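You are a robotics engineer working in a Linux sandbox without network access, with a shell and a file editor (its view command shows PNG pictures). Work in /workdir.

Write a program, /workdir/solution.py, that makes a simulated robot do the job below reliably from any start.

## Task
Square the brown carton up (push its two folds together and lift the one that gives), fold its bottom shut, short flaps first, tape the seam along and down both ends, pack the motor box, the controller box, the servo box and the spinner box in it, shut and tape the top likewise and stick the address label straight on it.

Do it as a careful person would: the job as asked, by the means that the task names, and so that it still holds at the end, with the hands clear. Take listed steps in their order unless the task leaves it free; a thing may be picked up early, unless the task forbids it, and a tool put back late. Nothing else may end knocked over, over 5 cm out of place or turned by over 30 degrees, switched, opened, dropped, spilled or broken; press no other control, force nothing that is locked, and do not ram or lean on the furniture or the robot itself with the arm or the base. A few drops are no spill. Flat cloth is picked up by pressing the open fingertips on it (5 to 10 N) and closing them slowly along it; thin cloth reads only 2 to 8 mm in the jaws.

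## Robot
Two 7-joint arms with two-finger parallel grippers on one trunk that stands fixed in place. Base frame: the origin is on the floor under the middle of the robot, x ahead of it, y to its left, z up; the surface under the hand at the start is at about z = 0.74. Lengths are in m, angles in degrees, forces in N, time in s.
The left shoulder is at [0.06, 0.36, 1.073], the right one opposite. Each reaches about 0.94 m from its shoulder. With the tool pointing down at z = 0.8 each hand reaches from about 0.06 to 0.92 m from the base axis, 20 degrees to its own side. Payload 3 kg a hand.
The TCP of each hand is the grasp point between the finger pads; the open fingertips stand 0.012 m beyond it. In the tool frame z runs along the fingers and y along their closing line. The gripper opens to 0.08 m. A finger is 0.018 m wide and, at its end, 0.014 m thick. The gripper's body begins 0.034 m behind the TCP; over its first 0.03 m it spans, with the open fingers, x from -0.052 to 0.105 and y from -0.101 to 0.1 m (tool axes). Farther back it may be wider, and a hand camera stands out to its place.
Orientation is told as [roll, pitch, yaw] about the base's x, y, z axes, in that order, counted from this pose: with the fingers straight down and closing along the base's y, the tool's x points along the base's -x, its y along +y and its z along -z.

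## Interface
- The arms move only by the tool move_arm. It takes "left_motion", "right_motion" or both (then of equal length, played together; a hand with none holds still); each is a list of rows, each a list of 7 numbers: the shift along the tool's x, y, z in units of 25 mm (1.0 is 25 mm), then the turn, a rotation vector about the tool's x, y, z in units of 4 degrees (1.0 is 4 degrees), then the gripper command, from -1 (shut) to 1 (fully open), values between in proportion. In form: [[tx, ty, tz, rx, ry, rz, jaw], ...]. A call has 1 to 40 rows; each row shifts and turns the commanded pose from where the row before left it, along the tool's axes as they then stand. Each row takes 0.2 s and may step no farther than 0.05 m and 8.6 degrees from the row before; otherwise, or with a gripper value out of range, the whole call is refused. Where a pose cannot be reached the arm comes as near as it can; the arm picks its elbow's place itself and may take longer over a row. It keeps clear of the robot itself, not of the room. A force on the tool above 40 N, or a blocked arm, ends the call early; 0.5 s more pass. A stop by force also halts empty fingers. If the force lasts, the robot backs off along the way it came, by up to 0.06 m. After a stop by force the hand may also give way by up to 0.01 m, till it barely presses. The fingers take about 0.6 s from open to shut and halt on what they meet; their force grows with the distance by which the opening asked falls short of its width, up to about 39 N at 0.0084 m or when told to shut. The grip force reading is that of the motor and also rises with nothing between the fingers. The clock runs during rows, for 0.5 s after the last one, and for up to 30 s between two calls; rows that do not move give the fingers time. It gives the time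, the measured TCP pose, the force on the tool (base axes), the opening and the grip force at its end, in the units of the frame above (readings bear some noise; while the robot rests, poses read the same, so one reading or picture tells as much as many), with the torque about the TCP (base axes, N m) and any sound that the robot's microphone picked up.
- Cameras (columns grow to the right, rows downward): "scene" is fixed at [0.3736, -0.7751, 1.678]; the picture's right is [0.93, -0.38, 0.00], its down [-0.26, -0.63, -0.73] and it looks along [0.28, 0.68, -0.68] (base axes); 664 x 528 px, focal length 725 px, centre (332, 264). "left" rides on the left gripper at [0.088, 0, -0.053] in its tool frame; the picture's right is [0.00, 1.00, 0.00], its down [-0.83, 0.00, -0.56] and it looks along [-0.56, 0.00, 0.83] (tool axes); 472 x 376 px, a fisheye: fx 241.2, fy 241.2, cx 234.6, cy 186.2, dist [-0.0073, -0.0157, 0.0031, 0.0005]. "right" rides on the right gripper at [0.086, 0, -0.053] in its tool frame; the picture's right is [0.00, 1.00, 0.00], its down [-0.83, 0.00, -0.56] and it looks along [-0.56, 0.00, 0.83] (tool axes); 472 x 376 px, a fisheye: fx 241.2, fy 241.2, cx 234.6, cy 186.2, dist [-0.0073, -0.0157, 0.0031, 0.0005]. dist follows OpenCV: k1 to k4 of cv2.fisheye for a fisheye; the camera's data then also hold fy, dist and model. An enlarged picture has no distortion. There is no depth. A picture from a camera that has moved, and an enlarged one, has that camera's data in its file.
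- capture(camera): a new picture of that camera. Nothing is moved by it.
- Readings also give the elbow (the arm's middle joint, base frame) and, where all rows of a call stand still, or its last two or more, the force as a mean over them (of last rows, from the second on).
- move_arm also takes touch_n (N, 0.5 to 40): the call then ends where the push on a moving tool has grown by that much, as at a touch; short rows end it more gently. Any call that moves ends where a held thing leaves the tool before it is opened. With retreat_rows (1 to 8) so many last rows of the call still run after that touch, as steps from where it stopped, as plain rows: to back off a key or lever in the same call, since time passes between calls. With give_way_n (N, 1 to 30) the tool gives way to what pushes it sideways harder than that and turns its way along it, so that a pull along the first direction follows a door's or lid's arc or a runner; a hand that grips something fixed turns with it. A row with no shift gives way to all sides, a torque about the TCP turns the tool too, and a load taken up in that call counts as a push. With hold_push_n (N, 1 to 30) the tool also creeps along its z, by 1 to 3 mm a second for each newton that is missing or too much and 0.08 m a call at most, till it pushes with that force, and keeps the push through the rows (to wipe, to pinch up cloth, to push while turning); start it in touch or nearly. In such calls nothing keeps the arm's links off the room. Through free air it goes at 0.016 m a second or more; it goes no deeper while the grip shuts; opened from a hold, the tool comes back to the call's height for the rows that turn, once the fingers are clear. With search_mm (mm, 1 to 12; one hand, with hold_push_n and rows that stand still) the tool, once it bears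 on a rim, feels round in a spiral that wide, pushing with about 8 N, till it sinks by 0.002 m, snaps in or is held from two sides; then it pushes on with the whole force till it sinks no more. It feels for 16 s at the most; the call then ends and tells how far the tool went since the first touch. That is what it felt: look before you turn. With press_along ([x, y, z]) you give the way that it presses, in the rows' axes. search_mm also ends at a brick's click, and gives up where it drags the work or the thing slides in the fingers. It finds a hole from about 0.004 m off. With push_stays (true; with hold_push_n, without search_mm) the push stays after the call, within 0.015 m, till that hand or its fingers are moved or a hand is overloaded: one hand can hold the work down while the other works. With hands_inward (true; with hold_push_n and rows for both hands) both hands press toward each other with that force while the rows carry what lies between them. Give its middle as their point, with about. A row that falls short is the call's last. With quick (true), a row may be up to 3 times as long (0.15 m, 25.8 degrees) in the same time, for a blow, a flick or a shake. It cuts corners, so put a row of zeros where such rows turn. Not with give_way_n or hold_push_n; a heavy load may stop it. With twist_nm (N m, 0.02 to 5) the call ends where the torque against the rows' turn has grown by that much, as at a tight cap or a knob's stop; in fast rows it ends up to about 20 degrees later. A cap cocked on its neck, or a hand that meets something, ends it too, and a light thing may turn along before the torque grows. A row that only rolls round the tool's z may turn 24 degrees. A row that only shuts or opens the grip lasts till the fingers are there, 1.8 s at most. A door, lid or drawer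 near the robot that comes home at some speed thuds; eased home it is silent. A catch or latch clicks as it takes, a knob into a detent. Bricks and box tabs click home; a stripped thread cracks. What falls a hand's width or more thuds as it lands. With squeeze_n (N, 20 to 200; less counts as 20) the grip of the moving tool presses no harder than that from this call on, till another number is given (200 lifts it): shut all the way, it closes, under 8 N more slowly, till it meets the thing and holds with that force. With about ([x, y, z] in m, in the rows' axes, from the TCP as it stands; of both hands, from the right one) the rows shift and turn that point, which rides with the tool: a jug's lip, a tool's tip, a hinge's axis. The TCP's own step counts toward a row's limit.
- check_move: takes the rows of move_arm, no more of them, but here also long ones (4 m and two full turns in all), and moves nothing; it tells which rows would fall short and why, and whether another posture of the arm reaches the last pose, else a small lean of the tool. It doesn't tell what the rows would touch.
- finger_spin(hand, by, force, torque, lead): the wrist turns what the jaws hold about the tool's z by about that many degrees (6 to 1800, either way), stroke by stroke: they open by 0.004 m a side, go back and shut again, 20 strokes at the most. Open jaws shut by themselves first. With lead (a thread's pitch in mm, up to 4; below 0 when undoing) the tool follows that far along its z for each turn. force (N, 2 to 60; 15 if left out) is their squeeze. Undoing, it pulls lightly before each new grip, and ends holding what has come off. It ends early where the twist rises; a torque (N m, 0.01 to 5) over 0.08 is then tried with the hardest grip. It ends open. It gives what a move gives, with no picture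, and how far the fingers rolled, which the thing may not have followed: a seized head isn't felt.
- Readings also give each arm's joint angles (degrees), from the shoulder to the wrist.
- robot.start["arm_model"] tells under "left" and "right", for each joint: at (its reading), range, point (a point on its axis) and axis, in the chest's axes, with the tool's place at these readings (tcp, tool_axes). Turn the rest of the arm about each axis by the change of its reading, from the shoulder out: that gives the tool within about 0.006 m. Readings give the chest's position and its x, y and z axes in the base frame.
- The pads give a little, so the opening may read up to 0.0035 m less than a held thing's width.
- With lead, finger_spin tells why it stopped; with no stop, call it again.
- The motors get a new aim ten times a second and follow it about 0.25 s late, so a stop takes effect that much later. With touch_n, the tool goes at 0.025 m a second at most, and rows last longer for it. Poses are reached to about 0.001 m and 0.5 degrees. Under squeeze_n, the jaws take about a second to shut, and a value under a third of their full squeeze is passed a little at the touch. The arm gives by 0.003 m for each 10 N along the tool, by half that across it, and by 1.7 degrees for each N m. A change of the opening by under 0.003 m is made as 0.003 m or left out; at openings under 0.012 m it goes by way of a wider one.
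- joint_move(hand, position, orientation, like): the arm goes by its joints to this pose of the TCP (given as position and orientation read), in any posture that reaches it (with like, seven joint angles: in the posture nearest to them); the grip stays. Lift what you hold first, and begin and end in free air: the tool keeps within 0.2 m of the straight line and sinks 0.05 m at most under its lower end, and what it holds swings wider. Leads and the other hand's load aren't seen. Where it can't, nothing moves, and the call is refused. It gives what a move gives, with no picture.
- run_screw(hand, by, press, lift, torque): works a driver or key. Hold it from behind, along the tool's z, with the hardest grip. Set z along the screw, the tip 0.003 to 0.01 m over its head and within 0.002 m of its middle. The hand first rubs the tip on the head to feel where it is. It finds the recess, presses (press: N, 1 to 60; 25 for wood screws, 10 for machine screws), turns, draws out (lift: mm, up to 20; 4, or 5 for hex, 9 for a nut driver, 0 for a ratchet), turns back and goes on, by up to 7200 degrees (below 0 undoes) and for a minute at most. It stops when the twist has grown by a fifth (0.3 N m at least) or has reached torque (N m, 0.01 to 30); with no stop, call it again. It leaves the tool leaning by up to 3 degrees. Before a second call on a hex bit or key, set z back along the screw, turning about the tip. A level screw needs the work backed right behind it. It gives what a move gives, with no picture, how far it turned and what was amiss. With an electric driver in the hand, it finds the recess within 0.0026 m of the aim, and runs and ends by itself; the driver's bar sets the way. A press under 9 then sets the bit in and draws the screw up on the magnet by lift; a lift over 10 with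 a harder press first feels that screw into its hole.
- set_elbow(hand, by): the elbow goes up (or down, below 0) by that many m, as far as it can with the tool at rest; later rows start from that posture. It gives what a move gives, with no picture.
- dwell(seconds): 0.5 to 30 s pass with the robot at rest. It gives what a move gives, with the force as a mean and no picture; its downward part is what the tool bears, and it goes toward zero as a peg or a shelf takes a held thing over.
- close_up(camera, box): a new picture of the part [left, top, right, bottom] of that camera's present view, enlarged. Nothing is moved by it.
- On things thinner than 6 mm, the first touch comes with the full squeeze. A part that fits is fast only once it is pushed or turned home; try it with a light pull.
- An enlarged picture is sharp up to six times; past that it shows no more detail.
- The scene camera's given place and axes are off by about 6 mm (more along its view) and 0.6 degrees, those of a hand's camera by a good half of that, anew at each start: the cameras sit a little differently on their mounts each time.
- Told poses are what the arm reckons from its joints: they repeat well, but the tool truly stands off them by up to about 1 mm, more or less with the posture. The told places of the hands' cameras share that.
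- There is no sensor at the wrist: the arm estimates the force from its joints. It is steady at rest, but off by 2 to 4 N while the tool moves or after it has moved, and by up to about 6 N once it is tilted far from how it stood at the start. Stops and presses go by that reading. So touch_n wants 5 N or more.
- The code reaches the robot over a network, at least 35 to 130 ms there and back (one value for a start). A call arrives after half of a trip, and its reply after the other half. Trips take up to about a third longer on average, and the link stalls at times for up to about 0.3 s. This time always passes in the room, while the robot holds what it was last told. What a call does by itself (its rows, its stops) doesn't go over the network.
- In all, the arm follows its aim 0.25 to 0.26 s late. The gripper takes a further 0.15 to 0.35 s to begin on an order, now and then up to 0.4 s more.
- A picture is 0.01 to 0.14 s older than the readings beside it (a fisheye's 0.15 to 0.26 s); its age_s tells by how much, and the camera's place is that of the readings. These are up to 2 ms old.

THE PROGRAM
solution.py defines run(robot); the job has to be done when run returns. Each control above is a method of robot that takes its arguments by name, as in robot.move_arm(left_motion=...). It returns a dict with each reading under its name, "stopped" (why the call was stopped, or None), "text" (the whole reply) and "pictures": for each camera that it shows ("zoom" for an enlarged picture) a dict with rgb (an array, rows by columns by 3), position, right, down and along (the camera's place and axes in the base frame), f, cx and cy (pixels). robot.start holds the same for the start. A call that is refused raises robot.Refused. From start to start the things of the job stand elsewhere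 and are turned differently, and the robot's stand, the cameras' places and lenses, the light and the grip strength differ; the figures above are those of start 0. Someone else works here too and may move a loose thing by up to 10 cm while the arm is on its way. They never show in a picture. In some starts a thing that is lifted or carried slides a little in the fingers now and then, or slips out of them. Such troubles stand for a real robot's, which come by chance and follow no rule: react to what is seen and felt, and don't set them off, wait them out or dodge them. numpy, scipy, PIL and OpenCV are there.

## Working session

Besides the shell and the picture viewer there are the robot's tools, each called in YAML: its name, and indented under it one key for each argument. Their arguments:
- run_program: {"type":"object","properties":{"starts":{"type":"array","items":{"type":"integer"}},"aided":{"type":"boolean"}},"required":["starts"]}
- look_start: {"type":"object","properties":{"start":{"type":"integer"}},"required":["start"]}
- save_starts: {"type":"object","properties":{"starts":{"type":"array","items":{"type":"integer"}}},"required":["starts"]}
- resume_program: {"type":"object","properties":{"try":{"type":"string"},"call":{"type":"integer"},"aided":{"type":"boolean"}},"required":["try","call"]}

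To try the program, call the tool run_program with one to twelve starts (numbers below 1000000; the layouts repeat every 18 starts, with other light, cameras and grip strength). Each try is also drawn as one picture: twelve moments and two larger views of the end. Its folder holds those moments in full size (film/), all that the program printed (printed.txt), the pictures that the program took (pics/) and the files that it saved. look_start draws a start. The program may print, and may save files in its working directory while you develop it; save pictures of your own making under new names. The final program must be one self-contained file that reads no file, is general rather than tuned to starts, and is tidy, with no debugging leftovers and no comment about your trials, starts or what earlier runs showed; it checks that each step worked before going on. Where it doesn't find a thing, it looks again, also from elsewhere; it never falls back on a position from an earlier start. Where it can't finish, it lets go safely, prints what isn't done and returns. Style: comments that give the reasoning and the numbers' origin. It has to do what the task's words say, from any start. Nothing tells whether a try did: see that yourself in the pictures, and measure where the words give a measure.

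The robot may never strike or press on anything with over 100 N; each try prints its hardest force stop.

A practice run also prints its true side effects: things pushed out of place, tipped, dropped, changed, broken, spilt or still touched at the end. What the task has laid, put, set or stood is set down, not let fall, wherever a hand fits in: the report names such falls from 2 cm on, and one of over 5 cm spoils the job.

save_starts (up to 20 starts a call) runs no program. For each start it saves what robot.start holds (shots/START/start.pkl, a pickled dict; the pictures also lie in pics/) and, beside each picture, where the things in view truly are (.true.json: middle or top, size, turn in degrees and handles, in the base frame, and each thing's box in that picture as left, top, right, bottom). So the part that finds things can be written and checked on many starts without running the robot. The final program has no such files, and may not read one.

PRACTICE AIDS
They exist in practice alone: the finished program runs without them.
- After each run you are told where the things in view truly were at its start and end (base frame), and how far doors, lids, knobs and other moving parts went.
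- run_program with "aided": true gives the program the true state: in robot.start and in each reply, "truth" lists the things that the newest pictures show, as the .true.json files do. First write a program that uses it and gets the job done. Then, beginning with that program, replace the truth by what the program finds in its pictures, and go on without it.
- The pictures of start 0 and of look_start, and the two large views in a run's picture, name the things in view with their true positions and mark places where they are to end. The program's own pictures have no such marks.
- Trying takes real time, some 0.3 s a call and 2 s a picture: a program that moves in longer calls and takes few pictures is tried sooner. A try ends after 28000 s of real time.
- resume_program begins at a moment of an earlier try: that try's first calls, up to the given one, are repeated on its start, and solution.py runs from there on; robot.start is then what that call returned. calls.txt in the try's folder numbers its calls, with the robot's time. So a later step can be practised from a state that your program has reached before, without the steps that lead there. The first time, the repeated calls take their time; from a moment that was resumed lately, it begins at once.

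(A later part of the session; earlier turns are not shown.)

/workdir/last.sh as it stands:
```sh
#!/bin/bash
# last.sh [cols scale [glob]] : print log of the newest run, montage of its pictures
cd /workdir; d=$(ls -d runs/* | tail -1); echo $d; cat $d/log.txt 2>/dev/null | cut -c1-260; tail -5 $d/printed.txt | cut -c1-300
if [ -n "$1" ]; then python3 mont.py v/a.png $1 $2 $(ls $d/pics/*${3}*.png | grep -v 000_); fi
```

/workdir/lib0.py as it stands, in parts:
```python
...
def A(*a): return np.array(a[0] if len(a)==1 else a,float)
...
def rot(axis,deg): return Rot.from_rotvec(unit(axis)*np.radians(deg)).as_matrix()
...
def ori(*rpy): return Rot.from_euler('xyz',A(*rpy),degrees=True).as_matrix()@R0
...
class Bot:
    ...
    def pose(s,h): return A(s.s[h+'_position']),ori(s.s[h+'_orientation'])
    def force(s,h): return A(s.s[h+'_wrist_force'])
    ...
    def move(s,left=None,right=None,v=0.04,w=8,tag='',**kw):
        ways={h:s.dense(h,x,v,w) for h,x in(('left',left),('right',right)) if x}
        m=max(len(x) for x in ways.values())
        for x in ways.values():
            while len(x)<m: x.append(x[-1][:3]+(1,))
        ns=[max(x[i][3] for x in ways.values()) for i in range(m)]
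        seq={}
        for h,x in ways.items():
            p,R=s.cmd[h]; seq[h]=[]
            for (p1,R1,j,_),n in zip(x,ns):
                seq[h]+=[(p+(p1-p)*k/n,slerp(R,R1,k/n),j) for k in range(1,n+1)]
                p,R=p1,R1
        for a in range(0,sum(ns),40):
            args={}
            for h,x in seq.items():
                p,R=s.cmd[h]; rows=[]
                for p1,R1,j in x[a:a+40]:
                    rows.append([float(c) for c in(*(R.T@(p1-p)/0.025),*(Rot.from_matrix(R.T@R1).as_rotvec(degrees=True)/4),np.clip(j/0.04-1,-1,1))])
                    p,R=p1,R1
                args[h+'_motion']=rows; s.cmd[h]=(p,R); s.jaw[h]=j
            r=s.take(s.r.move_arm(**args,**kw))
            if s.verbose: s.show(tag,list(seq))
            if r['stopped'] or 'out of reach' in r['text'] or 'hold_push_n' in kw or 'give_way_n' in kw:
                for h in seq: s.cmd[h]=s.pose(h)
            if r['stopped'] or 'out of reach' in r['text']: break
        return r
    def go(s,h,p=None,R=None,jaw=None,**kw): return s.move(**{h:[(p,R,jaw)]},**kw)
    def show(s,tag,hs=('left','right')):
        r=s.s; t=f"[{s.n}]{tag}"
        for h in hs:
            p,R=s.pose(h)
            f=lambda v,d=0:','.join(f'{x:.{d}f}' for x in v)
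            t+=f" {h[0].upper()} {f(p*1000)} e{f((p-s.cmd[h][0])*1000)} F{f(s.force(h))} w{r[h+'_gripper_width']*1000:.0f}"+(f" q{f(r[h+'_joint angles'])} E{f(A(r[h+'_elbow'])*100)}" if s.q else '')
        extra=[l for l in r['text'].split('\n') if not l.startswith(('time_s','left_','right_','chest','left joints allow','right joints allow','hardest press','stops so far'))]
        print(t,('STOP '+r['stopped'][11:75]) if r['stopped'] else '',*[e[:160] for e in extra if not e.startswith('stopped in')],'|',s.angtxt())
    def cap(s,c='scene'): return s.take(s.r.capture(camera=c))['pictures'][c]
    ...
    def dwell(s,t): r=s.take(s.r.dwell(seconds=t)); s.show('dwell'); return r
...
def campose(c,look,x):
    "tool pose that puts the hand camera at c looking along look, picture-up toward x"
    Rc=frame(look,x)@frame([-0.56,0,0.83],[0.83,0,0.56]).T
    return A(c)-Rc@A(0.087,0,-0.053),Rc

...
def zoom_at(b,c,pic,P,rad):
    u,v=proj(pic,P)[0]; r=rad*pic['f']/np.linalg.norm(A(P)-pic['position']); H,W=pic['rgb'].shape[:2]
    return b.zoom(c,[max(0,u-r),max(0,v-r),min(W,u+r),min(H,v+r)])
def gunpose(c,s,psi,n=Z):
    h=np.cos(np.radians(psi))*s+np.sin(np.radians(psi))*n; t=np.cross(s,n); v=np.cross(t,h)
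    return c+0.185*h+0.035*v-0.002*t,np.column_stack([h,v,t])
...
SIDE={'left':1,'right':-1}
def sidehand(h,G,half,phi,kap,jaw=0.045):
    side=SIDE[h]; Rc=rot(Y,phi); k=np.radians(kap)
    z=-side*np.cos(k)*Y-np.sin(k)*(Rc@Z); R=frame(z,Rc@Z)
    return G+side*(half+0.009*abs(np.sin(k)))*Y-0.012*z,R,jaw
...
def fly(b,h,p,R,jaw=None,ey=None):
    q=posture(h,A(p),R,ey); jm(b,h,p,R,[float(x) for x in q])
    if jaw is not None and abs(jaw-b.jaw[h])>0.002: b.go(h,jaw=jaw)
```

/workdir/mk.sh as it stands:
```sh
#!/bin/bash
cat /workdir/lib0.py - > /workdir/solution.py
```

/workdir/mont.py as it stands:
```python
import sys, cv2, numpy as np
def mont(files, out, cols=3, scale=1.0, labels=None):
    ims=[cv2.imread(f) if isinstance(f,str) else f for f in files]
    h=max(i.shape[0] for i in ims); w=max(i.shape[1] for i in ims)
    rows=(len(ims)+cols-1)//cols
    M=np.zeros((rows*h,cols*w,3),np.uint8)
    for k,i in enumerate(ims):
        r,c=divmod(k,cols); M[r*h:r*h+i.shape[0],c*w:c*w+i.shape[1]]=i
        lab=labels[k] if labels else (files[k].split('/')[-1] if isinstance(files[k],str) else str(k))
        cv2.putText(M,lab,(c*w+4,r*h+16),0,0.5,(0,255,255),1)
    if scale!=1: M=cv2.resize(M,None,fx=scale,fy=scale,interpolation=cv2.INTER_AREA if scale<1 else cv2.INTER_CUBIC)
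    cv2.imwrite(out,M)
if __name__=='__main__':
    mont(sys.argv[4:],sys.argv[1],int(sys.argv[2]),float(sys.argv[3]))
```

resume_program:
  try: "038_start15"
  call: 279
  aided: true

```text
start 15: the program ran to its end; ended at 482 s after 22 calls; force stops 0; side effects: none; picture: runs/041_start15/film.png
truly, at the start (base frame, m): brown carton middle [0.557, -0.014, 0.742], turned -97.0 degrees; motor box middle [0.553, 0.176, 0.759], turned 133.0 degrees; brown carton inside top [0.515, -0.009, 0.818], turned -97.0 degrees; controller box middle [0.615, 0.366, 0.752], turned 172.0 degrees; servo box middle [0.74, 0.17, 0.755], turned 126.0 degrees; spinner box middle [0.753, 0.278, 0.76], turned 90.0 degrees; address label middle [0.868, 0.314, 0.815], turned -92.0 degrees; brown carton back wall middle [0.538, -0.163, 0.751], turned to 178.0 degrees (shut 90.0, open 0.0); brown carton back top flap middle [0.624, -0.174, 0.751], turned to 0.0 degrees (shut 90.0, open 0.0); brown carton back bottom flap middle [0.452, -0.152, 0.751], turned to 0.0 degrees (shut 90.0, open 0.0); brown carton front top flap middle [0.643, -0.025, 0.742], turned to 0.0 degrees (shut 90.0, open 0.0); brown carton left wall middle [0.561, 0.021, 0.748], turned to 2.0 degrees (shut 90.0, open 0.0); brown carton front bottom flap middle [0.471, -0.003, 0.742], turned to 0.0 degrees (shut 90.0, open 0.0); brown carton left top flap middle [0.643, 0.01, 0.748], turned to 0.0 degrees (shut 90.0, open 0.0); brown carton left bottom flap middle [0.48, 0.031, 0.748], turned to 0.0 degrees (shut 90.0, open 0.0); red tape gun middle [0.641, -0.413, 0.769], turned 35.0 degrees
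truly, at the end (base frame, m): brown carton middle [0.593, -0.125, 0.79], turned -180.0 degrees; motor box middle [0.59, -0.018, 0.763], turned 180.0 degrees; controller box middle [0.589, -0.024, 0.794], turned -180.0 degrees; servo box middle [0.59, -0.098, 0.759], turned 90.0 degrees; spinner box middle [0.589, -0.101, 0.793], turned 0.0 degrees; address label middle [0.868, 0.314, 0.815], turned -92.0 degrees; brown carton right top flap middle [0.515, -0.047, 0.839], turned to 82.5 degrees (shut 90.0, open 0.0); brown carton left top flap middle [0.663, -0.049, 0.835], turned to 88.8 degrees (shut 90.0, open 0.0); brown carton left wall middle [0.701, -0.047, 0.79], turned to 87.5 degrees (shut 90.0, open 0.0); brown carton right wall middle [0.477, -0.048, 0.79], turned to 87.5 degrees (shut 90.0, open 0.0); brown carton back top flap middle [0.586, 0.055, 0.866], turned to -43.0 degrees (shut 90.0, open 0.0); brown carton front top flap middle [0.593, -0.151, 0.866], turned to -43.1 degrees (shut 90.0, open 0.0); leaflet middle [0.917, -0.003, 0.873], turned -84.0 degrees; brown carton left bottom flap middle [0.663, -0.049, 0.745], turned to 89.7 degrees (shut 90.0, open 0.0); brown carton right bottom flap middle [0.516, -0.047, 0.745], turned to 89.7 degrees (shut 90.0, open 0.0); brown carton back wall middle [0.586, 0.029, 0.79], turned to 92.5 degrees (shut 90.0, open 0.0)
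truly, parts that move: brown carton back wall turns from 90 (shut) to 0 (open) degrees: 178 at the start, 92.5 to 178 on the way, 92.5 at the end; brown carton back top flap turns from 90 (shut) to 0 (open) degrees: 0 at the start, -43.1 to 0 on the way, -43 at the end; brown carton back bottom flap turns from 90 (shut) to 0 (open) degrees: 0 at the start, 0 to 90.1 on the way, 90 at the end; brown carton front top flap turns from 90 (shut) to 0 (open) degrees: 0 at the start, -43.3 to 0 on the way, -43.1 at the end; brown carton left wall turns from 90 (shut) to 0 (open) degrees: 2 at the start, 2 to 87.5 on the way, 87.5 at the end; brown carton front bottom flap turns from 90 (shut) to 0 (open) degrees: 0 at the start, 0 to 90.1 on the way, 90.1 at the end; brown carton left top flap turns from 90 (shut) to 0 (open) degrees: 0 at the start, 0 to 166.3 on the way, 88.8 at the end; brown carton left bottom flap turns from 90 (shut) to 0 (open) degrees: 0 at the start, 0 to 89.8 on the way, 89.7 at the end
```

```bash
cd /workdir; ./last.sh 2 1 scene
```

```text
runs/041_start15
[1]jm L 410,-47,997 e0,0,0 F0,-2,0 w60 q47,3,3,126,-0,51,-40 E13,28,138  | kb=90 kt=-43 fb=90 ft=-43 lb=90 rb=90 rt=-1 C=596,-124,790,y-180,t90
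[2] L 410,-47,997 e0,0,-0 F-0,-1,0 w80 q47,3,3,126,-0,51,-40 E13,28,138  | 
[3]jm R 773,-47,966 e0,0,0 F2,-2,-1 w80 q24,52,0,55,-0,74,-66 E33,-24,120  | lw=88
[4] L 410,-48,896 e0,-1,-0 F0,-0,1 w80 q46,14,3,130,-1,36,-40 E16,25,136 R 773,-48,897 e0,-1,1 F1,-1,-0 w80 q23,55,1,59,-1,66,-66 E34,-24,119  | 
[5] L 439,-48,894 e-1,0,-2 F-6,-2,3 w79 R 744,-49,896 e1,-1,0 F8,-1,-1 w79  | lt=17 rt=17 C=595,-125,790,y180,t90
[6] L 448,-48,891 e-2,-0,-2 F-7,0,2 w79 R 735,-49,894 e2,-1,1 F8,-1,-1 w79  | lt=27 rt=28 C=595,-125,790,y-180,t90
[7] L 449,-47,890 e-11,0,4 F-7,-0,2 w79 R 730,-48,890 e7,-1,4 F7,-2,-1 w79  left hand out of reach, approached as far as the arm can: row 1 (row 1: the arm would meet the other arm; short by 0.004 m and 0.0 degrees) | lt=33 rt=30 C=594,-124,790,y-180,t90
[8] L 455,-48,886 e-10,-1,10 F-6,1,2 w79 R 720,-48,882 e3,-1,6 F3,-3,5 w80  left hand out of reach, approached as far as the arm can: row 2 (row 2: the arm would meet the other arm; short by 0.007 m and 0.0 degrees) | lt=47 rt=39 C=595,-124,790,y-179,t90
[9] L 468,-48,852 e3,-1,3 F2,-1,6 w80 R 716,-46,849 e-2,2,0 F-1,-2,6 w80  | lt=88 rt=84 C=596,-124,790,y-179,t90
[10] L 468,-48,838 e3,-1,4 F-1,-0,7 w80 R 717,-45,837 e-1,2,2 F3,-0,8 w80  | lt=114 rt=108
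[11] L 467,-48,828 e2,-1,4 F1,-3,6 w80 R 717,-45,825 e-1,2,1 F1,-1,6 w80  | lt=134 rt=127
[12] L 465,-48,818 e3,-0,3 F1,-0,6 w80 R 720,-45,816 e-1,3,-0 F-1,-0,5 w80  | lt=146 rt=140
[13] L 462,-47,817 e4,0,1 F4,-3,2 w80 R 722,-45,813 e-3,3,-3 F-2,-1,2 w80  | lt=152 rt=144 C=595,-124,790,y-179,t90
[14] L 458,-47,817 e4,1,1 F6,1,0 w80 R 726,-45,812 e-3,2,-4 F-5,-0,-1 w80  | lt=159 rt=149 C=594,-124,790,y-180,t90
[15] L 455,-47,816 e4,1,0 F6,-1,2 w80 R 729,-46,812 e-3,2,-4 F-5,-1,-3 w80  | lt=166 rt=151 C=592,-125,791,y-180,t90
[17] L 466,-47,827 e1,1,1 F-3,-1,1 w80 R 716,-45,823 e-2,2,-3 F-0,-1,-1 w80  | lt=138 rt=126 C=592,-125,790,y-180,t90
[18] L 466,-47,876 e1,0,0 F-2,-3,-1 w80 R 717,-47,873 e-1,1,-3 F1,1,-2 w80  | lt=89 rt=82 C=593,-125,790,y-180,t90
[19] L 441,-47,966 e1,1,0 F-1,-1,0 w80 R 742,-47,964 e-1,1,-2 F1,-0,-0 w80  | 
[20]dwell L 441,-47,966 e1,0,0 F-1,-1,0 w80 R 742,-47,964 e-1,1,-2 F1,-0,-0 w80  | 
[22]dwell L 441,-47,966 e1,0,0 F-1,-1,0 w80 R 742,-47,964 e-1,1,-2 F1,-0,-0 w80  | 
```

```bash
cd /workdir
./mk.sh <<'E'
def run(robot):
    b=Bot(robot); b.q=True
    M=A(0.5895,-0.048,0.838)
    def hp(h,u,z,k=30): return sidehand(h,M+z*Z,0.077-u,0,k,0.07)
    b.go('left',A(0.45,0.15,1.05)); b.go('right',A(0.65,-0.2,1.05))
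    for h in SIDE: fly(b,h,*hp(h,-0.09,0.17))
    b.move(**{h:[hp(h,-0.08,0.032)] for h in SIDE}); b.q=False
    for u,z in((-0.04,0.034),(-0.02,0.048),(0.005,0.055),(0.022,0.05),(0.033,0.04),(0.04,0.028),(0.045,0.018),(0.05,0.011)):
        b.move(**{h:[hp(h,u,z)] for h in SIDE},v=0.01)
        if b.s['stopped'] or abs(b.force('right')).max()>25: break
    b.move(**{h:[hp(h,0.03,0.035),hp(h,0,0.06),hp(h,-0.06,0.16)] for h in SIDE},v=0.015)
    b.cap('scene')
    M=A(0.5895,-0.048,0.8417)
    H=A(0.575,-0.481,0.769); u=rot(Z,35)@X; G=H+0.05*u
    fly(b,'right',G+0.22*Z,ori(0,0,35),0.06)
    R=ori(0,-25,0); P=M-0.07*X-0.012*R[:,2]+0.0038*Z
    fly(b,'left',P+0.16*Z,R,0.08); b.q=False
    for z in (0.045,0.02,0.005,0,-0.003,-0.005): b.go('left',P+z*Z,v=0.01)
    b.go('right',G+0.03*Z); b.go('right',G+0.002*Z,v=0.01); b.go('right',jaw=0); b.dwell(0.5); b.go('right',G+0.25*Z,v=0.02)
    b.q=True
    fly(b,'right',*gunpose(M+0.15*X+0.08*Z,-X,88))
    b.cap('scene')
E
```

```text
(no output)
```

resume_program:
  try: "041_start15"
  call: 301
  aided: true

```text
start 15: the program ran to its end; ended at 538 s after 32 calls; force stops 5, the hardest at 60 N; side effects: parcel gun is still touched; parcel back top is still touched; parcel front top is still touched; picture: runs/042_start15/film.png
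truly, at the start (base frame, m): brown carton middle [0.557, -0.014, 0.742], turned -97.0 degrees; motor box middle [0.553, 0.176, 0.759], turned 133.0 degrees; brown carton inside top [0.515, -0.009, 0.818], turned -97.0 degrees; controller box middle [0.615, 0.366, 0.752], turned 172.0 degrees; servo box middle [0.74, 0.17, 0.755], turned 126.0 degrees; spinner box middle [0.753, 0.278, 0.76], turned 90.0 degrees; address label middle [0.868, 0.314, 0.815], turned -92.0 degrees; brown carton back wall middle [0.538, -0.163, 0.751], turned to 178.0 degrees (shut 90.0, open 0.0); brown carton back top flap middle [0.624, -0.174, 0.751], turned to 0.0 degrees (shut 90.0, open 0.0); brown carton back bottom flap middle [0.452, -0.152, 0.751], turned to 0.0 degrees (shut 90.0, open 0.0); brown carton front top flap middle [0.643, -0.025, 0.742], turned to 0.0 degrees (shut 90.0, open 0.0); brown carton left wall middle [0.561, 0.021, 0.748], turned to 2.0 degrees (shut 90.0, open 0.0); brown carton front bottom flap middle [0.471, -0.003, 0.742], turned to 0.0 degrees (shut 90.0, open 0.0); brown carton left top flap middle [0.643, 0.01, 0.748], turned to 0.0 degrees (shut 90.0, open 0.0); brown carton left bottom flap middle [0.48, 0.031, 0.748], turned to 0.0 degrees (shut 90.0, open 0.0); red tape gun middle [0.641, -0.413, 0.769], turned 35.0 degrees
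truly, at the end (base frame, m): brown carton middle [0.592, -0.142, 0.79], turned 180.0 degrees; motor box middle [0.59, -0.035, 0.762], turned 179.0 degrees; controller box middle [0.588, -0.042, 0.793], turned 179.0 degrees; servo box middle [0.589, -0.115, 0.758], turned 90.0 degrees; spinner box middle [0.587, -0.117, 0.793], turned 0.0 degrees; address label middle [0.868, 0.314, 0.815], turned -92.0 degrees; brown carton right top flap middle [0.515, -0.064, 0.839], turned to 82.4 degrees (shut 90.0, open 0.0); red tape gun middle [0.788, -0.049, 1.064], turned -2.0 degrees; brown carton back top flap middle [0.586, 0.018, 0.876], turned to -10.2 degrees (shut 90.0, open 0.0); brown carton right wall middle [0.477, -0.065, 0.79], turned to 87.8 degrees (shut 90.0, open 0.0); brown carton front top flap middle [0.592, -0.14, 0.876], turned to 3.0 degrees (shut 90.0, open 0.0); brown carton back wall middle [0.586, 0.012, 0.79], turned to 92.2 degrees (shut 90.0, open 0.0); brown carton right bottom flap middle [0.515, -0.064, 0.745], turned to 89.7 degrees (shut 90.0, open 0.0); brown carton left top flap middle [0.663, -0.067, 0.835], turned to 88.3 degrees (shut 90.0, open 0.0); brown carton back bottom flap middle [0.586, -0.026, 0.742], turned to 90.0 degrees (shut 90.0, open 0.0); brown carton front bottom flap middle [0.592, -0.104, 0.742], turned to 90.0 degrees (shut 90.0, open 0.0)
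truly, parts that move: brown carton back wall turns from 90 (shut) to 0 (open) degrees: 178 at the start, 92.2 to 178 on the way, 92.2 at the end; brown carton back top flap turns from 90 (shut) to 0 (open) degrees: 0 at the start, -43.1 to 5.7 on the way, -10.2 at the end; brown carton back bottom flap turns from 90 (shut) to 0 (open) degrees: 0 at the start, 0 to 90.1 on the way, 90 at the end; brown carton front top flap turns from 90 (shut) to 0 (open) degrees: 0 at the start, -43.3 to 39.6 on the way, 3 at the end; brown carton left wall turns from 90 (shut) to 0 (open) degrees: 2 at the start, 2 to 87.8 on the way, 87.8 at the end; brown carton front bottom flap turns from 90 (shut) to 0 (open) degrees: 0 at the start, 0 to 90.1 on the way, 90 at the end; brown carton left top flap turns from 90 (shut) to 0 (open) degrees: 0 at the start, 0 to 166.3 on the way, 88.3 at the end; brown carton left bottom flap turns from 90 (shut) to 0 (open) degrees: 0 at the start, 0 to 89.8 on the way, 89.7 at the end
```

```bash
cd /workdir; ./last.sh 2 1 scene
```

```text
runs/042_start15
[1] L 450,149,1050 e-1,-1,-0 F-1,-1,0 w80 q23,-17,5,140,2,56,-63 E5,36,140  | kb=90 kt=-43 fb=90 ft=-43 lb=90 lt=89 lw=88 rt=82 C=593,-125,790,y-180,t90
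[2] R 651,-199,1049 e1,1,-1 F0,-2,-0 w80 q-6,13,23,106,-6,62,-71 E21,-34,136  | 
[3]jm L 589,134,1014 e0,0,0 F0,-4,2 w80 q12,9,-3,125,73,64,53 E19,34,137  | rb=90
[4] L 590,134,1014 e0,0,0 F0,-4,1 w70 q12,9,-3,125,73,64,53 E19,34,137  | 
[5]jm R 589,-230,1014 e0,0,0 F-2,0,-2 w80 q-3,8,1,125,66,71,50 E19,-37,137  | 
[6] R 589,-230,1014 e-0,0,0 F-2,0,-2 w70 q-3,8,1,125,66,71,50 E19,-37,137  | 
[7] L 590,124,877 e1,0,1 F2,-2,2 w70 q8,26,3,122,81,58,37 E27,32,132 R 590,-220,877 e0,0,1 F-1,-0,0 w70 q-3,25,2,124,72,64,36 E27,-37,133  | 
[8] L 590,84,877 e1,0,-1 F1,-3,2 w70 R 590,-180,878 e0,-0,-0 F-1,-1,-0 w70  | 
[9] L 590,65,891 e1,1,-1 F2,-0,-1 w70 R 589,-160,892 e-0,-0,-0 F0,-3,-3 w70  | kt=-20 ft=-19 C=592,-126,790,y180,t90
[10] L 590,40,899 e1,1,-0 F2,1,-1 w70 R 589,-135,899 e-0,-0,0 F-0,-4,-2 w70  | kt=2 ft=9 C=591,-129,791,y180,t90
[11] L 591,25,894 e2,3,0 F1,4,4 w70 R 590,-120,894 e1,-2,0 F-1,-6,-0 w70  | kt=3 ft=35 C=592,-142,790,y180,t90
[12] L 593,22,890 e3,11,6 F-1,17,15 w70 R 590,-117,892 e1,-10,7 F-10,-22,17 w70  | kt=6 ft=40 rt=83 C=592,-143,790,y180,t90
[13] L 595,23,888 e6,19,16 F0,2,1 w70 R 592,-117,892 e2,-17,20 F-0,-5,4 w70 STOP row 2 (right hand): the force on the tool passed its limit at 54 | C=593,-142,790,y-180,t90
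[14] L 589,101,1002 e-1,-2,-2 F1,-2,-1 w70 R 590,-198,1001 e0,2,-3 F0,-0,-2 w70  | kt=-10 ft=5 rt=82 C=592,-142,790,y180,t90
[16]jm R 616,-453,989 e0,0,0 F0,1,-1 w70  | 
[17] R 616,-452,989 e0,0,-0 F0,1,-1 w60  | 
[18]jm L 514,-48,1016 e0,0,0 F-0,-0,-1 w70  | 
[19] L 514,-48,1016 e-0,0,0 F0,-1,-2 w80  | 
[20] L 514,-48,901 e-0,0,0 F-1,-1,1 w80  | 
[21] L 515,-49,888 e0,-1,12 F-3,2,24 w80  | kt=-8 ft=4
[22] L 515,-52,888 e1,-4,27 F-0,-3,3 w80 STOP row 2 (left hand): the force on the tool passed its limit at 53  | kt=-10 ft=3
[23] L 516,-50,888 e2,-2,31 F-2,-2,2 w80 STOP row 4 (left hand): the force on the tool passed its limit at 52  | kt=-11 ft=4 lt=88
[24] L 516,-50,888 e2,-2,34 F2,-3,1 w80 STOP row 4 (left hand): the force on the tool passed its limit at 46  | kt=-12
[25] L 517,-52,887 e3,-4,36 F1,-1,6 w80 STOP row 4 (left hand): the force on the tool passed its limit at 60  | kt=-10 ft=3
[26] R 616,-452,799 e1,1,0 F-0,0,0 w60  | 
[27] R 616,-452,771 e0,1,-0 F1,-1,1 w60  | 
[28] R 616,-452,771 e0,1,-0 F1,-1,2 w22  | 
[29]dwell L 518,-52,887 e0,-0,0 F0,-0,6 w80 R 616,-452,771 e0,1,-0 F1,-0,1 w22  | 
[30] R 616,-452,1019 e-0,1,-0 F1,-1,-5 w22  | 
[31]jm R 768,-50,1107 e0,0,0 F-2,-1,-5 w22 q9,40,-0,79,94,82,59 E32,-32,126  | 
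```

```bash
cd /workdir
python3 - <<'E'
s=open('lib0.py').read()
s=s.replace("            if r['stopped'] or 'out of reach' in r['text']: break\n","            if r['stopped'] and 'passed its limit' in r['stopped']: raise SystemExit\n            if r['stopped'] or 'out of reach' in r['text']: break\n")
open('lib0.py','w').write(s)
E
./mk.sh <<'E'
def run(robot):
    b=Bot(robot); b.q=False
    M=A(0.5895,-0.0475,0.834)
    S={'left':-1,'right':1}
    def P(h,u,z,j=0.08): return M+S[h]*(0.1115-u+0.04)*X+(z+0.012)*Z,ori(0,0,90*S[h]),j
    def at(u,z,j=0.08,**k): b.move(**{h:[P(h,u,z,j)] for h in SIDE},**k)
    b.cap('scene')
    for u,z in((0.008,-0.03),(0.005,-0.03),(0.002,-0.03),(-0.001,-0.03)):
        at(u,z,v=0.01)
        if b.s['stopped'] or abs(b.force('right')).max()>22: break
    at(0.025,-0.02,v=0.01); at(0.025,0.03,v=0.01); at(0,0.12); b.cap('scene')
    M=A(0.5895,-0.048,0.838)
    def hp(h,u,z,k=30): return sidehand(h,M+z*Z,0.077-u,0,k,0.07)
    b.go('left',A(0.45,0.15,1.05)); b.go('right',A(0.65,-0.2,1.05))
    for h in SIDE: fly(b,h,*hp(h,-0.09,0.17))
    b.move(**{h:[hp(h,-0.08,0.032)] for h in SIDE}); b.cap('scene')
    for u,z in((-0.04,0.034),(-0.02,0.048),(0.005,0.055),(0.022,0.05),(0.033,0.04),(0.04,0.028),(0.045,0.018),(0.05,0.011)):
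        b.move(**{h:[hp(h,u,z)] for h in SIDE},v=0.01)
        if b.s['stopped'] or abs(b.force('right')).max()>15: return
    b.move(**{h:[hp(h,0.03,0.035),hp(h,0,0.06),hp(h,-0.06,0.16)] for h in SIDE},v=0.015)
    b.cap('scene')
E
```

```text
(no output)
```

resume_program:
  try: "041_start15"
  call: 294
  aided: true

```text
start 15: the program ran to its end; ended at 488 s after 27 calls; force stops 0; side effects: none; picture: runs/043_start15/film.png
truly, at the start (base frame, m): brown carton middle [0.557, -0.014, 0.742], turned -97.0 degrees; motor box middle [0.553, 0.176, 0.759], turned 133.0 degrees; brown carton inside top [0.515, -0.009, 0.818], turned -97.0 degrees; controller box middle [0.615, 0.366, 0.752], turned 172.0 degrees; servo box middle [0.74, 0.17, 0.755], turned 126.0 degrees; spinner box middle [0.753, 0.278, 0.76], turned 90.0 degrees; address label middle [0.868, 0.314, 0.815], turned -92.0 degrees; brown carton back wall middle [0.538, -0.163, 0.751], turned to 178.0 degrees (shut 90.0, open 0.0); brown carton back top flap middle [0.624, -0.174, 0.751], turned to 0.0 degrees (shut 90.0, open 0.0); brown carton back bottom flap middle [0.452, -0.152, 0.751], turned to 0.0 degrees (shut 90.0, open 0.0); brown carton front top flap middle [0.643, -0.025, 0.742], turned to 0.0 degrees (shut 90.0, open 0.0); brown carton left wall middle [0.561, 0.021, 0.748], turned to 2.0 degrees (shut 90.0, open 0.0); brown carton front bottom flap middle [0.471, -0.003, 0.742], turned to 0.0 degrees (shut 90.0, open 0.0); brown carton left top flap middle [0.643, 0.01, 0.748], turned to 0.0 degrees (shut 90.0, open 0.0); brown carton left bottom flap middle [0.48, 0.031, 0.748], turned to 0.0 degrees (shut 90.0, open 0.0); red tape gun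 middle [0.641, -0.413, 0.769], turned 35.0 degrees
truly, at the end (base frame, m): brown carton middle [0.59, -0.125, 0.79], turned 180.0 degrees; motor box middle [0.588, -0.017, 0.762], turned 179.0 degrees; controller box middle [0.586, -0.024, 0.793], turned 180.0 degrees; servo box middle [0.587, -0.098, 0.758], turned 90.0 degrees; spinner box middle [0.587, -0.1, 0.793], turned 0.0 degrees; address label middle [0.868, 0.314, 0.815], turned -92.0 degrees; brown carton back top flap middle [0.584, 0.004, 0.867], turned to 39.9 degrees (shut 90.0, open 0.0); brown carton front top flap middle [0.59, -0.1, 0.867], turned to 40.1 degrees (shut 90.0, open 0.0); brown carton back wall middle [0.584, 0.029, 0.79], turned to 92.5 degrees (shut 90.0, open 0.0); brown carton right top flap middle [0.513, -0.046, 0.829], turned to 97.2 degrees (shut 90.0, open 0.0); brown carton left top flap middle [0.661, -0.049, 0.828], turned to 99.8 degrees (shut 90.0, open 0.0); brown carton left wall middle [0.699, -0.048, 0.79], turned to 87.5 degrees (shut 90.0, open 0.0); brown carton back bottom flap middle [0.584, -0.009, 0.742], turned to 90.0 degrees (shut 90.0, open 0.0); brown carton right wall middle [0.475, -0.048, 0.79], turned to 87.5 degrees (shut 90.0, open 0.0); brown carton front bottom flap middle [0.59, -0.086, 0.742], turned to 90.0 degrees (shut 90.0, open 0.0); brown carton right bottom flap middle [0.514, -0.046, 0.745], turned to 89.7 degrees (shut 90.0, open 0.0)
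truly, parts that move: brown carton back wall turns from 90 (shut) to 0 (open) degrees: 178 at the start, 92.4 to 178 on the way, 92.5 at the end; brown carton back top flap turns from 90 (shut) to 0 (open) degrees: 0 at the start, -43.1 to 84.7 on the way, 39.9 at the end; brown carton back bottom flap turns from 90 (shut) to 0 (open) degrees: 0 at the start, 0 to 90.1 on the way, 90 at the end; brown carton front top flap turns from 90 (shut) to 0 (open) degrees: 0 at the start, -43.3 to 84.8 on the way, 40.1 at the end; brown carton left wall turns from 90 (shut) to 0 (open) degrees: 2 at the start, 2 to 87.6 on the way, 87.5 at the end; brown carton front bottom flap turns from 90 (shut) to 0 (open) degrees: 0 at the start, 0 to 90.1 on the way, 90 at the end; brown carton left top flap turns from 90 (shut) to 0 (open) degrees: 0 at the start, 0 to 172 on the way, 99.8 at the end; brown carton left bottom flap turns from 90 (shut) to 0 (open) degrees: 0 at the start, 0 to 89.8 on the way, 89.7 at the end
```

```bash
cd /workdir; ./last.sh 2 1 scene
```

```text
runs/043_start15
[2] L 447,-47,816 e1,0,0 F5,0,-1 w80 R 733,-47,816 e-0,0,-0 F-5,-2,-3 w80  | kb=90 kt=-43 fb=90 lb=90 lt=172 lw=88 rb=90 rt=163 C=591,-125,793,y180,t90
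[3] L 444,-47,816 e1,0,0 F9,-2,-1 w80 R 735,-48,815 e-1,-0,-1 F-7,-1,-1 w80  | rt=172 C=593,-125,793,y179,t90
[4] L 444,-47,816 e4,1,1 F14,-0,-2 w80 R 736,-47,814 e-3,1,-2 F-12,-2,-1 w80  | 
[5] L 444,-46,817 e7,2,1 F21,-2,-2 w80 R 736,-45,813 e-6,3,-3 F-23,-3,-2 w80  | C=593,-124,794,y179,t90
[6] L 461,-48,826 e-2,-1,1 F-0,-1,2 w80 R 717,-48,828 e1,-0,2 F1,1,0 w80  | lt=133 rt=133 C=591,-126,790,y180,t90
[7] L 461,-48,875 e-2,-1,-1 F-1,1,0 w80 R 718,-48,877 e2,-1,1 F1,-1,-2 w80  | ft=-43 lt=100 rt=98
[8] L 435,-49,966 e-3,-1,-0 F1,-0,-1 w80 R 742,-48,967 e1,-1,1 F2,-1,0 w80  | 
[10] L 448,149,1050 e-2,-1,-0 F-1,-2,1 w80  | 
[11] R 652,-200,1051 e2,0,1 F2,-2,-2 w80  | 
[12]jm L 589,134,1014 e0,0,0 F1,-3,0 w80  | 
[13] L 590,134,1014 e0,0,0 F1,-3,0 w70  | 
[14]jm R 589,-230,1014 e0,0,0 F-1,0,-2 w80  | 
[15] R 589,-230,1014 e0,0,0 F-1,0,-2 w70  | 
[16] L 591,124,875 e1,-0,-1 F1,-3,1 w70 R 590,-220,876 e1,-0,-0 F-1,-1,-2 w70  | 
[18] L 590,83,878 e1,-1,-0 F2,-0,1 w70 R 591,-180,878 e1,-0,0 F-0,-2,-1 w70  | ft=-42 rt=97
[19] L 590,64,892 e1,1,-0 F2,-0,-1 w70 R 590,-161,892 e1,-1,0 F-1,-3,-1 w70  | kt=-19 ft=-20 C=591,-125,790,y180,t90
[20] L 590,39,899 e1,0,-0 F2,0,-1 w70 R 590,-136,900 e0,-1,0 F-0,-4,-1 w70  | kt=6 ft=5 C=590,-125,791,y180,t90
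[21] L 590,22,894 e0,-0,0 F2,1,5 w70 R 590,-118,895 e1,-0,1 F-1,-3,0 w70  | kt=22 ft=21 C=590,-125,790,y-180,t90
[22] L 590,11,886 e0,0,2 F0,1,9 w70 R 590,-108,886 e1,-1,2 F-1,-4,5 w70  | kt=37 ft=36
[23] L 590,3,876 e1,-1,4 F2,-2,11 w70 R 590,-100,876 e1,0,4 F-2,-1,9 w70  | kt=56 ft=55 C=590,-125,790,y180,t90
[24] L 590,-3,866 e0,-2,4 F1,-3,11 w70 R 590,-94,865 e1,1,3 F-1,-2,8 w70  | kt=73 ft=72
[25] L 590,-6,858 e1,1,3 F-1,0,9 w70 R 591,-91,857 e1,-1,2 F-2,-4,8 w70  | kt=85 ft=85 C=590,-125,790,y-180,t90
[26] L 590,103,1004 e0,-1,-0 F-0,-1,1 w70 R 590,-199,1005 e0,1,1 F1,-1,-1 w70  | kt=40 ft=40 C=590,-125,790,y180,t90
```

```bash
cd /workdir
./mk.sh <<'E'
def run(robot):
    b=Bot(robot); b.q=False; b.verbose=False
    M=A(0.587,-0.048,0.8417)
    H=A(0.575,-0.481,0.769); u=rot(Z,35)@X; G=H+0.05*u
    fly(b,'right',G+0.22*Z,ori(0,0,35),0.06)
    R=ori(0,-25,0); P=M-0.07*X-0.012*R[:,2]+0.0038*Z
    fly(b,'left',P+0.16*Z,R,0.08); b.verbose=True
    for z in (0.045,0.005,0,-0.005): b.go('left',P+z*Z,v=0.01)
    b.verbose=False
    b.go('right',G+0.03*Z); b.go('right',G+0.002*Z,v=0.01); b.go('right',jaw=0); b.dwell(0.5); b.go('right',G+0.25*Z,v=0.02)
    fly(b,'right',*gunpose(M+0.15*X+0.08*Z,-X,88))
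    sc=b.cap('scene')
    E=M+0.1137*X; r=0.012; E2=M-0.1137*X
    def roller():
        p,R=b.pose('right'); return p-0.185*R[:,0]-0.035*R[:,1]+0.002*R[:,2]
    def g(c,a,show=True,**k):
        b.verbose=False; b.go('right',*gunpose(c,-X,a),**k); b.verbose=True
        if show: b.show(f" c{((roller()-M)*1000).round()}@{a} Ty{b.s['right_torque'][1]} w{b.s['right_gripper_width']}",['right'])
    for d,z in ((0.02,-0.066),(-0.014,-0.066),(-0.014,-0.04),(-0.014,-0.008)): g(E+(r+d)*X+z*Z,88,v=0.01)
    for x,z in ((0.0,0.003),(0.001,0.013),(-0.008,0.013)): g(E+x*X+z*Z,88,v=0.005)
    g(E-0.008*X+0.009*Z,100,w=3)
    g(E+(r-0.003)*Z-0.05*X,100,v=0.01)
    b.move(left=[(b.cmd['left'][0]+0.04*Z,),sidehand('left',M+0.05*Z,0.1,0,45,0.08),sidehand('left',M+0.02*Z,0.05,0,45,0.08)]);b.go('left',*sidehand('left',M+0.002*Z,0.05,0,45,0.08),v=0.005)
    g(E2+(r-0.003)*Z+0.01*X,100,v=0.02)
    g(E2+(r-0.002)*Z+0.008*X,60,w=4); b.q=True
    g(E2+(r-0.004)*Z+0.008*X,25,w=4); b.q=False
    g(E2+A(-0.01,0,0.012),25,0); g(E2+A(-0.016,0,0.004),25,0); g(E2+A(-0.016,0,-0.006),25)
    def push(d,n):
        R=b.cmd['right'][1]
        b.verbose=False; b.move(right=[(b.cmd['right'][0]+d*k/n,) for k in range(1,n+1)],hold_push_n=7,press_along=[float(x) for x in R.T@X]); b.verbose=True
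        b.show(f" c{((roller()-E2)*1000).round(1)} Ty{b.s['right_torque'][1]}",['right'])
    push(0*Z,5); push(-0.02*Z,5); push(-0.012*Z,3); push(-0.014*Z,4)
    c=roller()-0.0025*X; g(c,25); c[2]=M[2]-0.08; g(c,30,v=0.01)
    zoom_at(b,'scene',sc,E2,0.15)
    for a in (40,44,48,52): g(c,a,w=3)
    g(c-0.03*X,52,v=0.005)
    g(E2-0.1*X+0.06*Z,52,v=0.01)
    b.go('left',b.cmd['left'][0]+0.05*Z+0.08*Y); b.verbose=False
    b.go('right',A(0.40,-0.3,1.12))
    fly(b,'right',G+0.2*Z,ori(0,0,35)); b.go('right',G+0.02*Z); b.go('right',G+0.002*Z,v=0.005); b.go('right',jaw=0.06); b.go('right',G+0.2*Z)
    for e,s,d in((E,1,A(0.07,-0.13,0.1)),(E2,-1,A(-0.1,-0.1,0.12))):
        fly(b,'right',*campose(e+d+0.1*Z,-d-0.03*Z,Z));b.go('right',b.cmd['right'][0]-0.1*Z)
        pic=b.cap('right'); zoom_at(b,'right',pic,e-0.03*Z,0.12); b.go('right',b.cmd['right'][0]+0.1*Z)
    sc=b.cap('scene'); zoom_at(b,'scene',sc,M,0.15)
E
```

```text
(no output)
```

resume_program:
  try: "043_start15"
  call: 321
  aided: true

```text
start 15: the program ran to its end; ended at 540 s after 28 calls; force stops 1, the hardest at 40 N; side effects: parcel back top is still touched; parcel gun is still touched; picture: runs/044_start15/film.png
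truly, at the start (base frame, m): brown carton middle [0.557, -0.014, 0.742], turned -97.0 degrees; motor box middle [0.553, 0.176, 0.759], turned 133.0 degrees; brown carton inside top [0.515, -0.009, 0.818], turned -97.0 degrees; controller box middle [0.615, 0.366, 0.752], turned 172.0 degrees; servo box middle [0.74, 0.17, 0.755], turned 126.0 degrees; spinner box middle [0.753, 0.278, 0.76], turned 90.0 degrees; address label middle [0.868, 0.314, 0.815], turned -92.0 degrees; brown carton back wall middle [0.538, -0.163, 0.751], turned to 178.0 degrees (shut 90.0, open 0.0); brown carton back top flap middle [0.624, -0.174, 0.751], turned to 0.0 degrees (shut 90.0, open 0.0); brown carton back bottom flap middle [0.452, -0.152, 0.751], turned to 0.0 degrees (shut 90.0, open 0.0); brown carton front top flap middle [0.643, -0.025, 0.742], turned to 0.0 degrees (shut 90.0, open 0.0); brown carton left wall middle [0.561, 0.021, 0.748], turned to 2.0 degrees (shut 90.0, open 0.0); brown carton front bottom flap middle [0.471, -0.003, 0.742], turned to 0.0 degrees (shut 90.0, open 0.0); brown carton left top flap middle [0.643, 0.01, 0.748], turned to 0.0 degrees (shut 90.0, open 0.0); brown carton left bottom flap middle [0.48, 0.031, 0.748], turned to 0.0 degrees (shut 90.0, open 0.0); red tape gun middle [0.641, -0.413, 0.769], turned 35.0 degrees
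truly, at the end (base frame, m): brown carton middle [0.59, -0.125, 0.79], turned 180.0 degrees; motor box middle [0.588, -0.017, 0.762], turned 179.0 degrees; brown carton inside top [0.59, -0.048, 0.748], turned 180.0 degrees; controller box middle [0.586, -0.024, 0.793], turned 180.0 degrees; servo box middle [0.587, -0.098, 0.758], turned 90.0 degrees; spinner box middle [0.586, -0.101, 0.793], turned 0.0 degrees; address label middle [0.868, 0.314, 0.815], turned -92.0 degrees; brown carton back top flap middle [0.584, -0.009, 0.838], turned to 90.5 degrees (shut 90.0, open 0.0); brown carton back wall middle [0.584, 0.029, 0.79], turned to 92.4 degrees (shut 90.0, open 0.0); red tape gun middle [0.497, -0.049, 1.0], turned 0.0 degrees; brown carton right top flap middle [0.513, -0.046, 0.829], turned to 97.2 degrees (shut 90.0, open 0.0); brown carton left top flap middle [0.661, -0.05, 0.828], turned to 99.7 degrees (shut 90.0, open 0.0); brown carton front top flap middle [0.59, -0.087, 0.838], turned to 89.9 degrees (shut 90.0, open 0.0); brown carton back bottom flap middle [0.584, -0.009, 0.742], turned to 90.0 degrees (shut 90.0, open 0.0); brown carton left wall middle [0.699, -0.048, 0.79], turned to 87.6 degrees (shut 90.0, open 0.0); brown carton right wall middle [0.475, -0.048, 0.79], turned to 87.6 degrees (shut 90.0, open 0.0)
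truly, parts that move: brown carton back wall turns from 90 (shut) to 0 (open) degrees: 178 at the start, 92.4 to 178 on the way, 92.4 at the end; brown carton back top flap turns from 90 (shut) to 0 (open) degrees: 0 at the start, -42.9 to 90.5 on the way, 90.5 at the end; brown carton back bottom flap turns from 90 (shut) to 0 (open) degrees: 0 at the start, 0 to 90 on the way, 90 at the end; brown carton front top flap turns from 90 (shut) to 0 (open) degrees: 0 at the start, -43 to 89.9 on the way, 89.9 at the end; brown carton left wall turns from 90 (shut) to 0 (open) degrees: 2 at the start, 2 to 87.6 on the way, 87.6 at the end; brown carton front bottom flap turns from 90 (shut) to 0 (open) degrees: 0 at the start, 0 to 90.1 on the way, 90 at the end; brown carton left top flap turns from 90 (shut) to 0 (open) degrees: 0 at the start, 0 to 172 on the way, 99.7 at the end; brown carton left bottom flap turns from 90 (shut) to 0 (open) degrees: 0 at the start, 0 to 89.8 on the way, 89.7 at the end
```

```bash
cd /workdir; ./last.sh 4 0.9 zoom
```

```text
runs/044_start15
[5] L 512,-48,901 e0,0,-0 F0,-2,0 w80  | kb=90 kt=40 fb=90 ft=40 lt=100 rb=90 rt=97 C=590,-125,790,y180,t90
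[6] L 512,-50,867 e0,-2,5 F0,-1,12 w79  | kt=72 ft=71
[7] L 512,-50,863 e0,-2,7 F-2,0,14 w79  | kt=77 ft=76
[8] L 512,-50,859 e0,-2,7 F-0,-3,15 w79  | kt=84 ft=82
[12]dwell L 512,-50,858 e0,-2,7 F0,-3,13 w79 R 615,-453,771 e-1,-0,0 F0,-1,0 w22  | kt=85 ft=83
[16] c[146.  -2. -65.]@88 Ty0.16 w0.0218 R 762,-52,962 e0,-2,1 F-1,-1,-3 w22  | kt=86 ft=85
[17] c[121.  -2. -65.]@88 Ty-0.93 w0.0221 R 730,-52,964 e3,-2,2 F8,1,-3 w22  heard: rip | 
[18] c[120.  -3. -40.]@88 Ty-0.93 w0.0221 R 729,-52,989 e2,-2,1 F4,-1,-5 w22  heard: rip, snap, rip | 
[19] c[119.  -2.  -8.]@88 Ty-0.85 w0.0221 R 729,-52,1020 e2,-2,0 F5,1,-6 w22  heard: rip | 
[20] c[116.  -2.   4.]@88 Ty-0.08 w0.0221 R 730,-51,1032 e1,-1,1 F1,0,-3 w22  | 
[21] c[115.  -2.  13.]@88 Ty0.0 w0.0221 R 730,-51,1041 e0,-1,-0 F1,-2,-5 w22  | 
[22] c[104.  -2.  13.]@88 Ty0.36 w0.0218 R 721,-51,1041 e-0,-1,0 F2,-1,-2 w22  | kt=89 ft=89
[23] c[104.  -2.  13.]@100 Ty0.43 w0.0218 R 760,-51,1030 e0,-1,3 F-1,-2,5 w22  heard: rip | kt=90 ft=90
[24] c[63. -2. 13.]@100 Ty0.42 w0.0218 R 718,-51,1030 e1,-1,3 F1,0,3 w22  heard: rip | 
[25] L 587,17,870 e0,-0,-0 F1,-1,1 w80  | lw=88
[26] L 587,17,855 e0,-0,3 F-2,-2,8 w80  | 
[27] c[-105.   -1.   13.]@100 Ty0.69 w0.0218 R 551,-50,1029 e2,-1,3 F2,1,4 w22  heard: rip, rip | ls: cannot access 'runs/044_start15/pics/*zoom*.png': No such file or directory
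Traceback (most recent call last):
  File "/workdir/mont.py", line 14, in <module>
    mont(sys.argv[4:],sys.argv[1],int(sys.argv[2]),float(sys.argv[3]))
    ~~~~^^^^^^^^^^^^^^^^^^^^^^^^^^^^^^^^^^^^^^^^^^^^^^^^^^^^^^^^^^^^^^
  File "/workdir/mont.py", line 4, in mont
    h=max(i.shape[0] for i in ims); w=max(i.shape[1] for i in ims)
ValueError: max() iterable argument is empty
```

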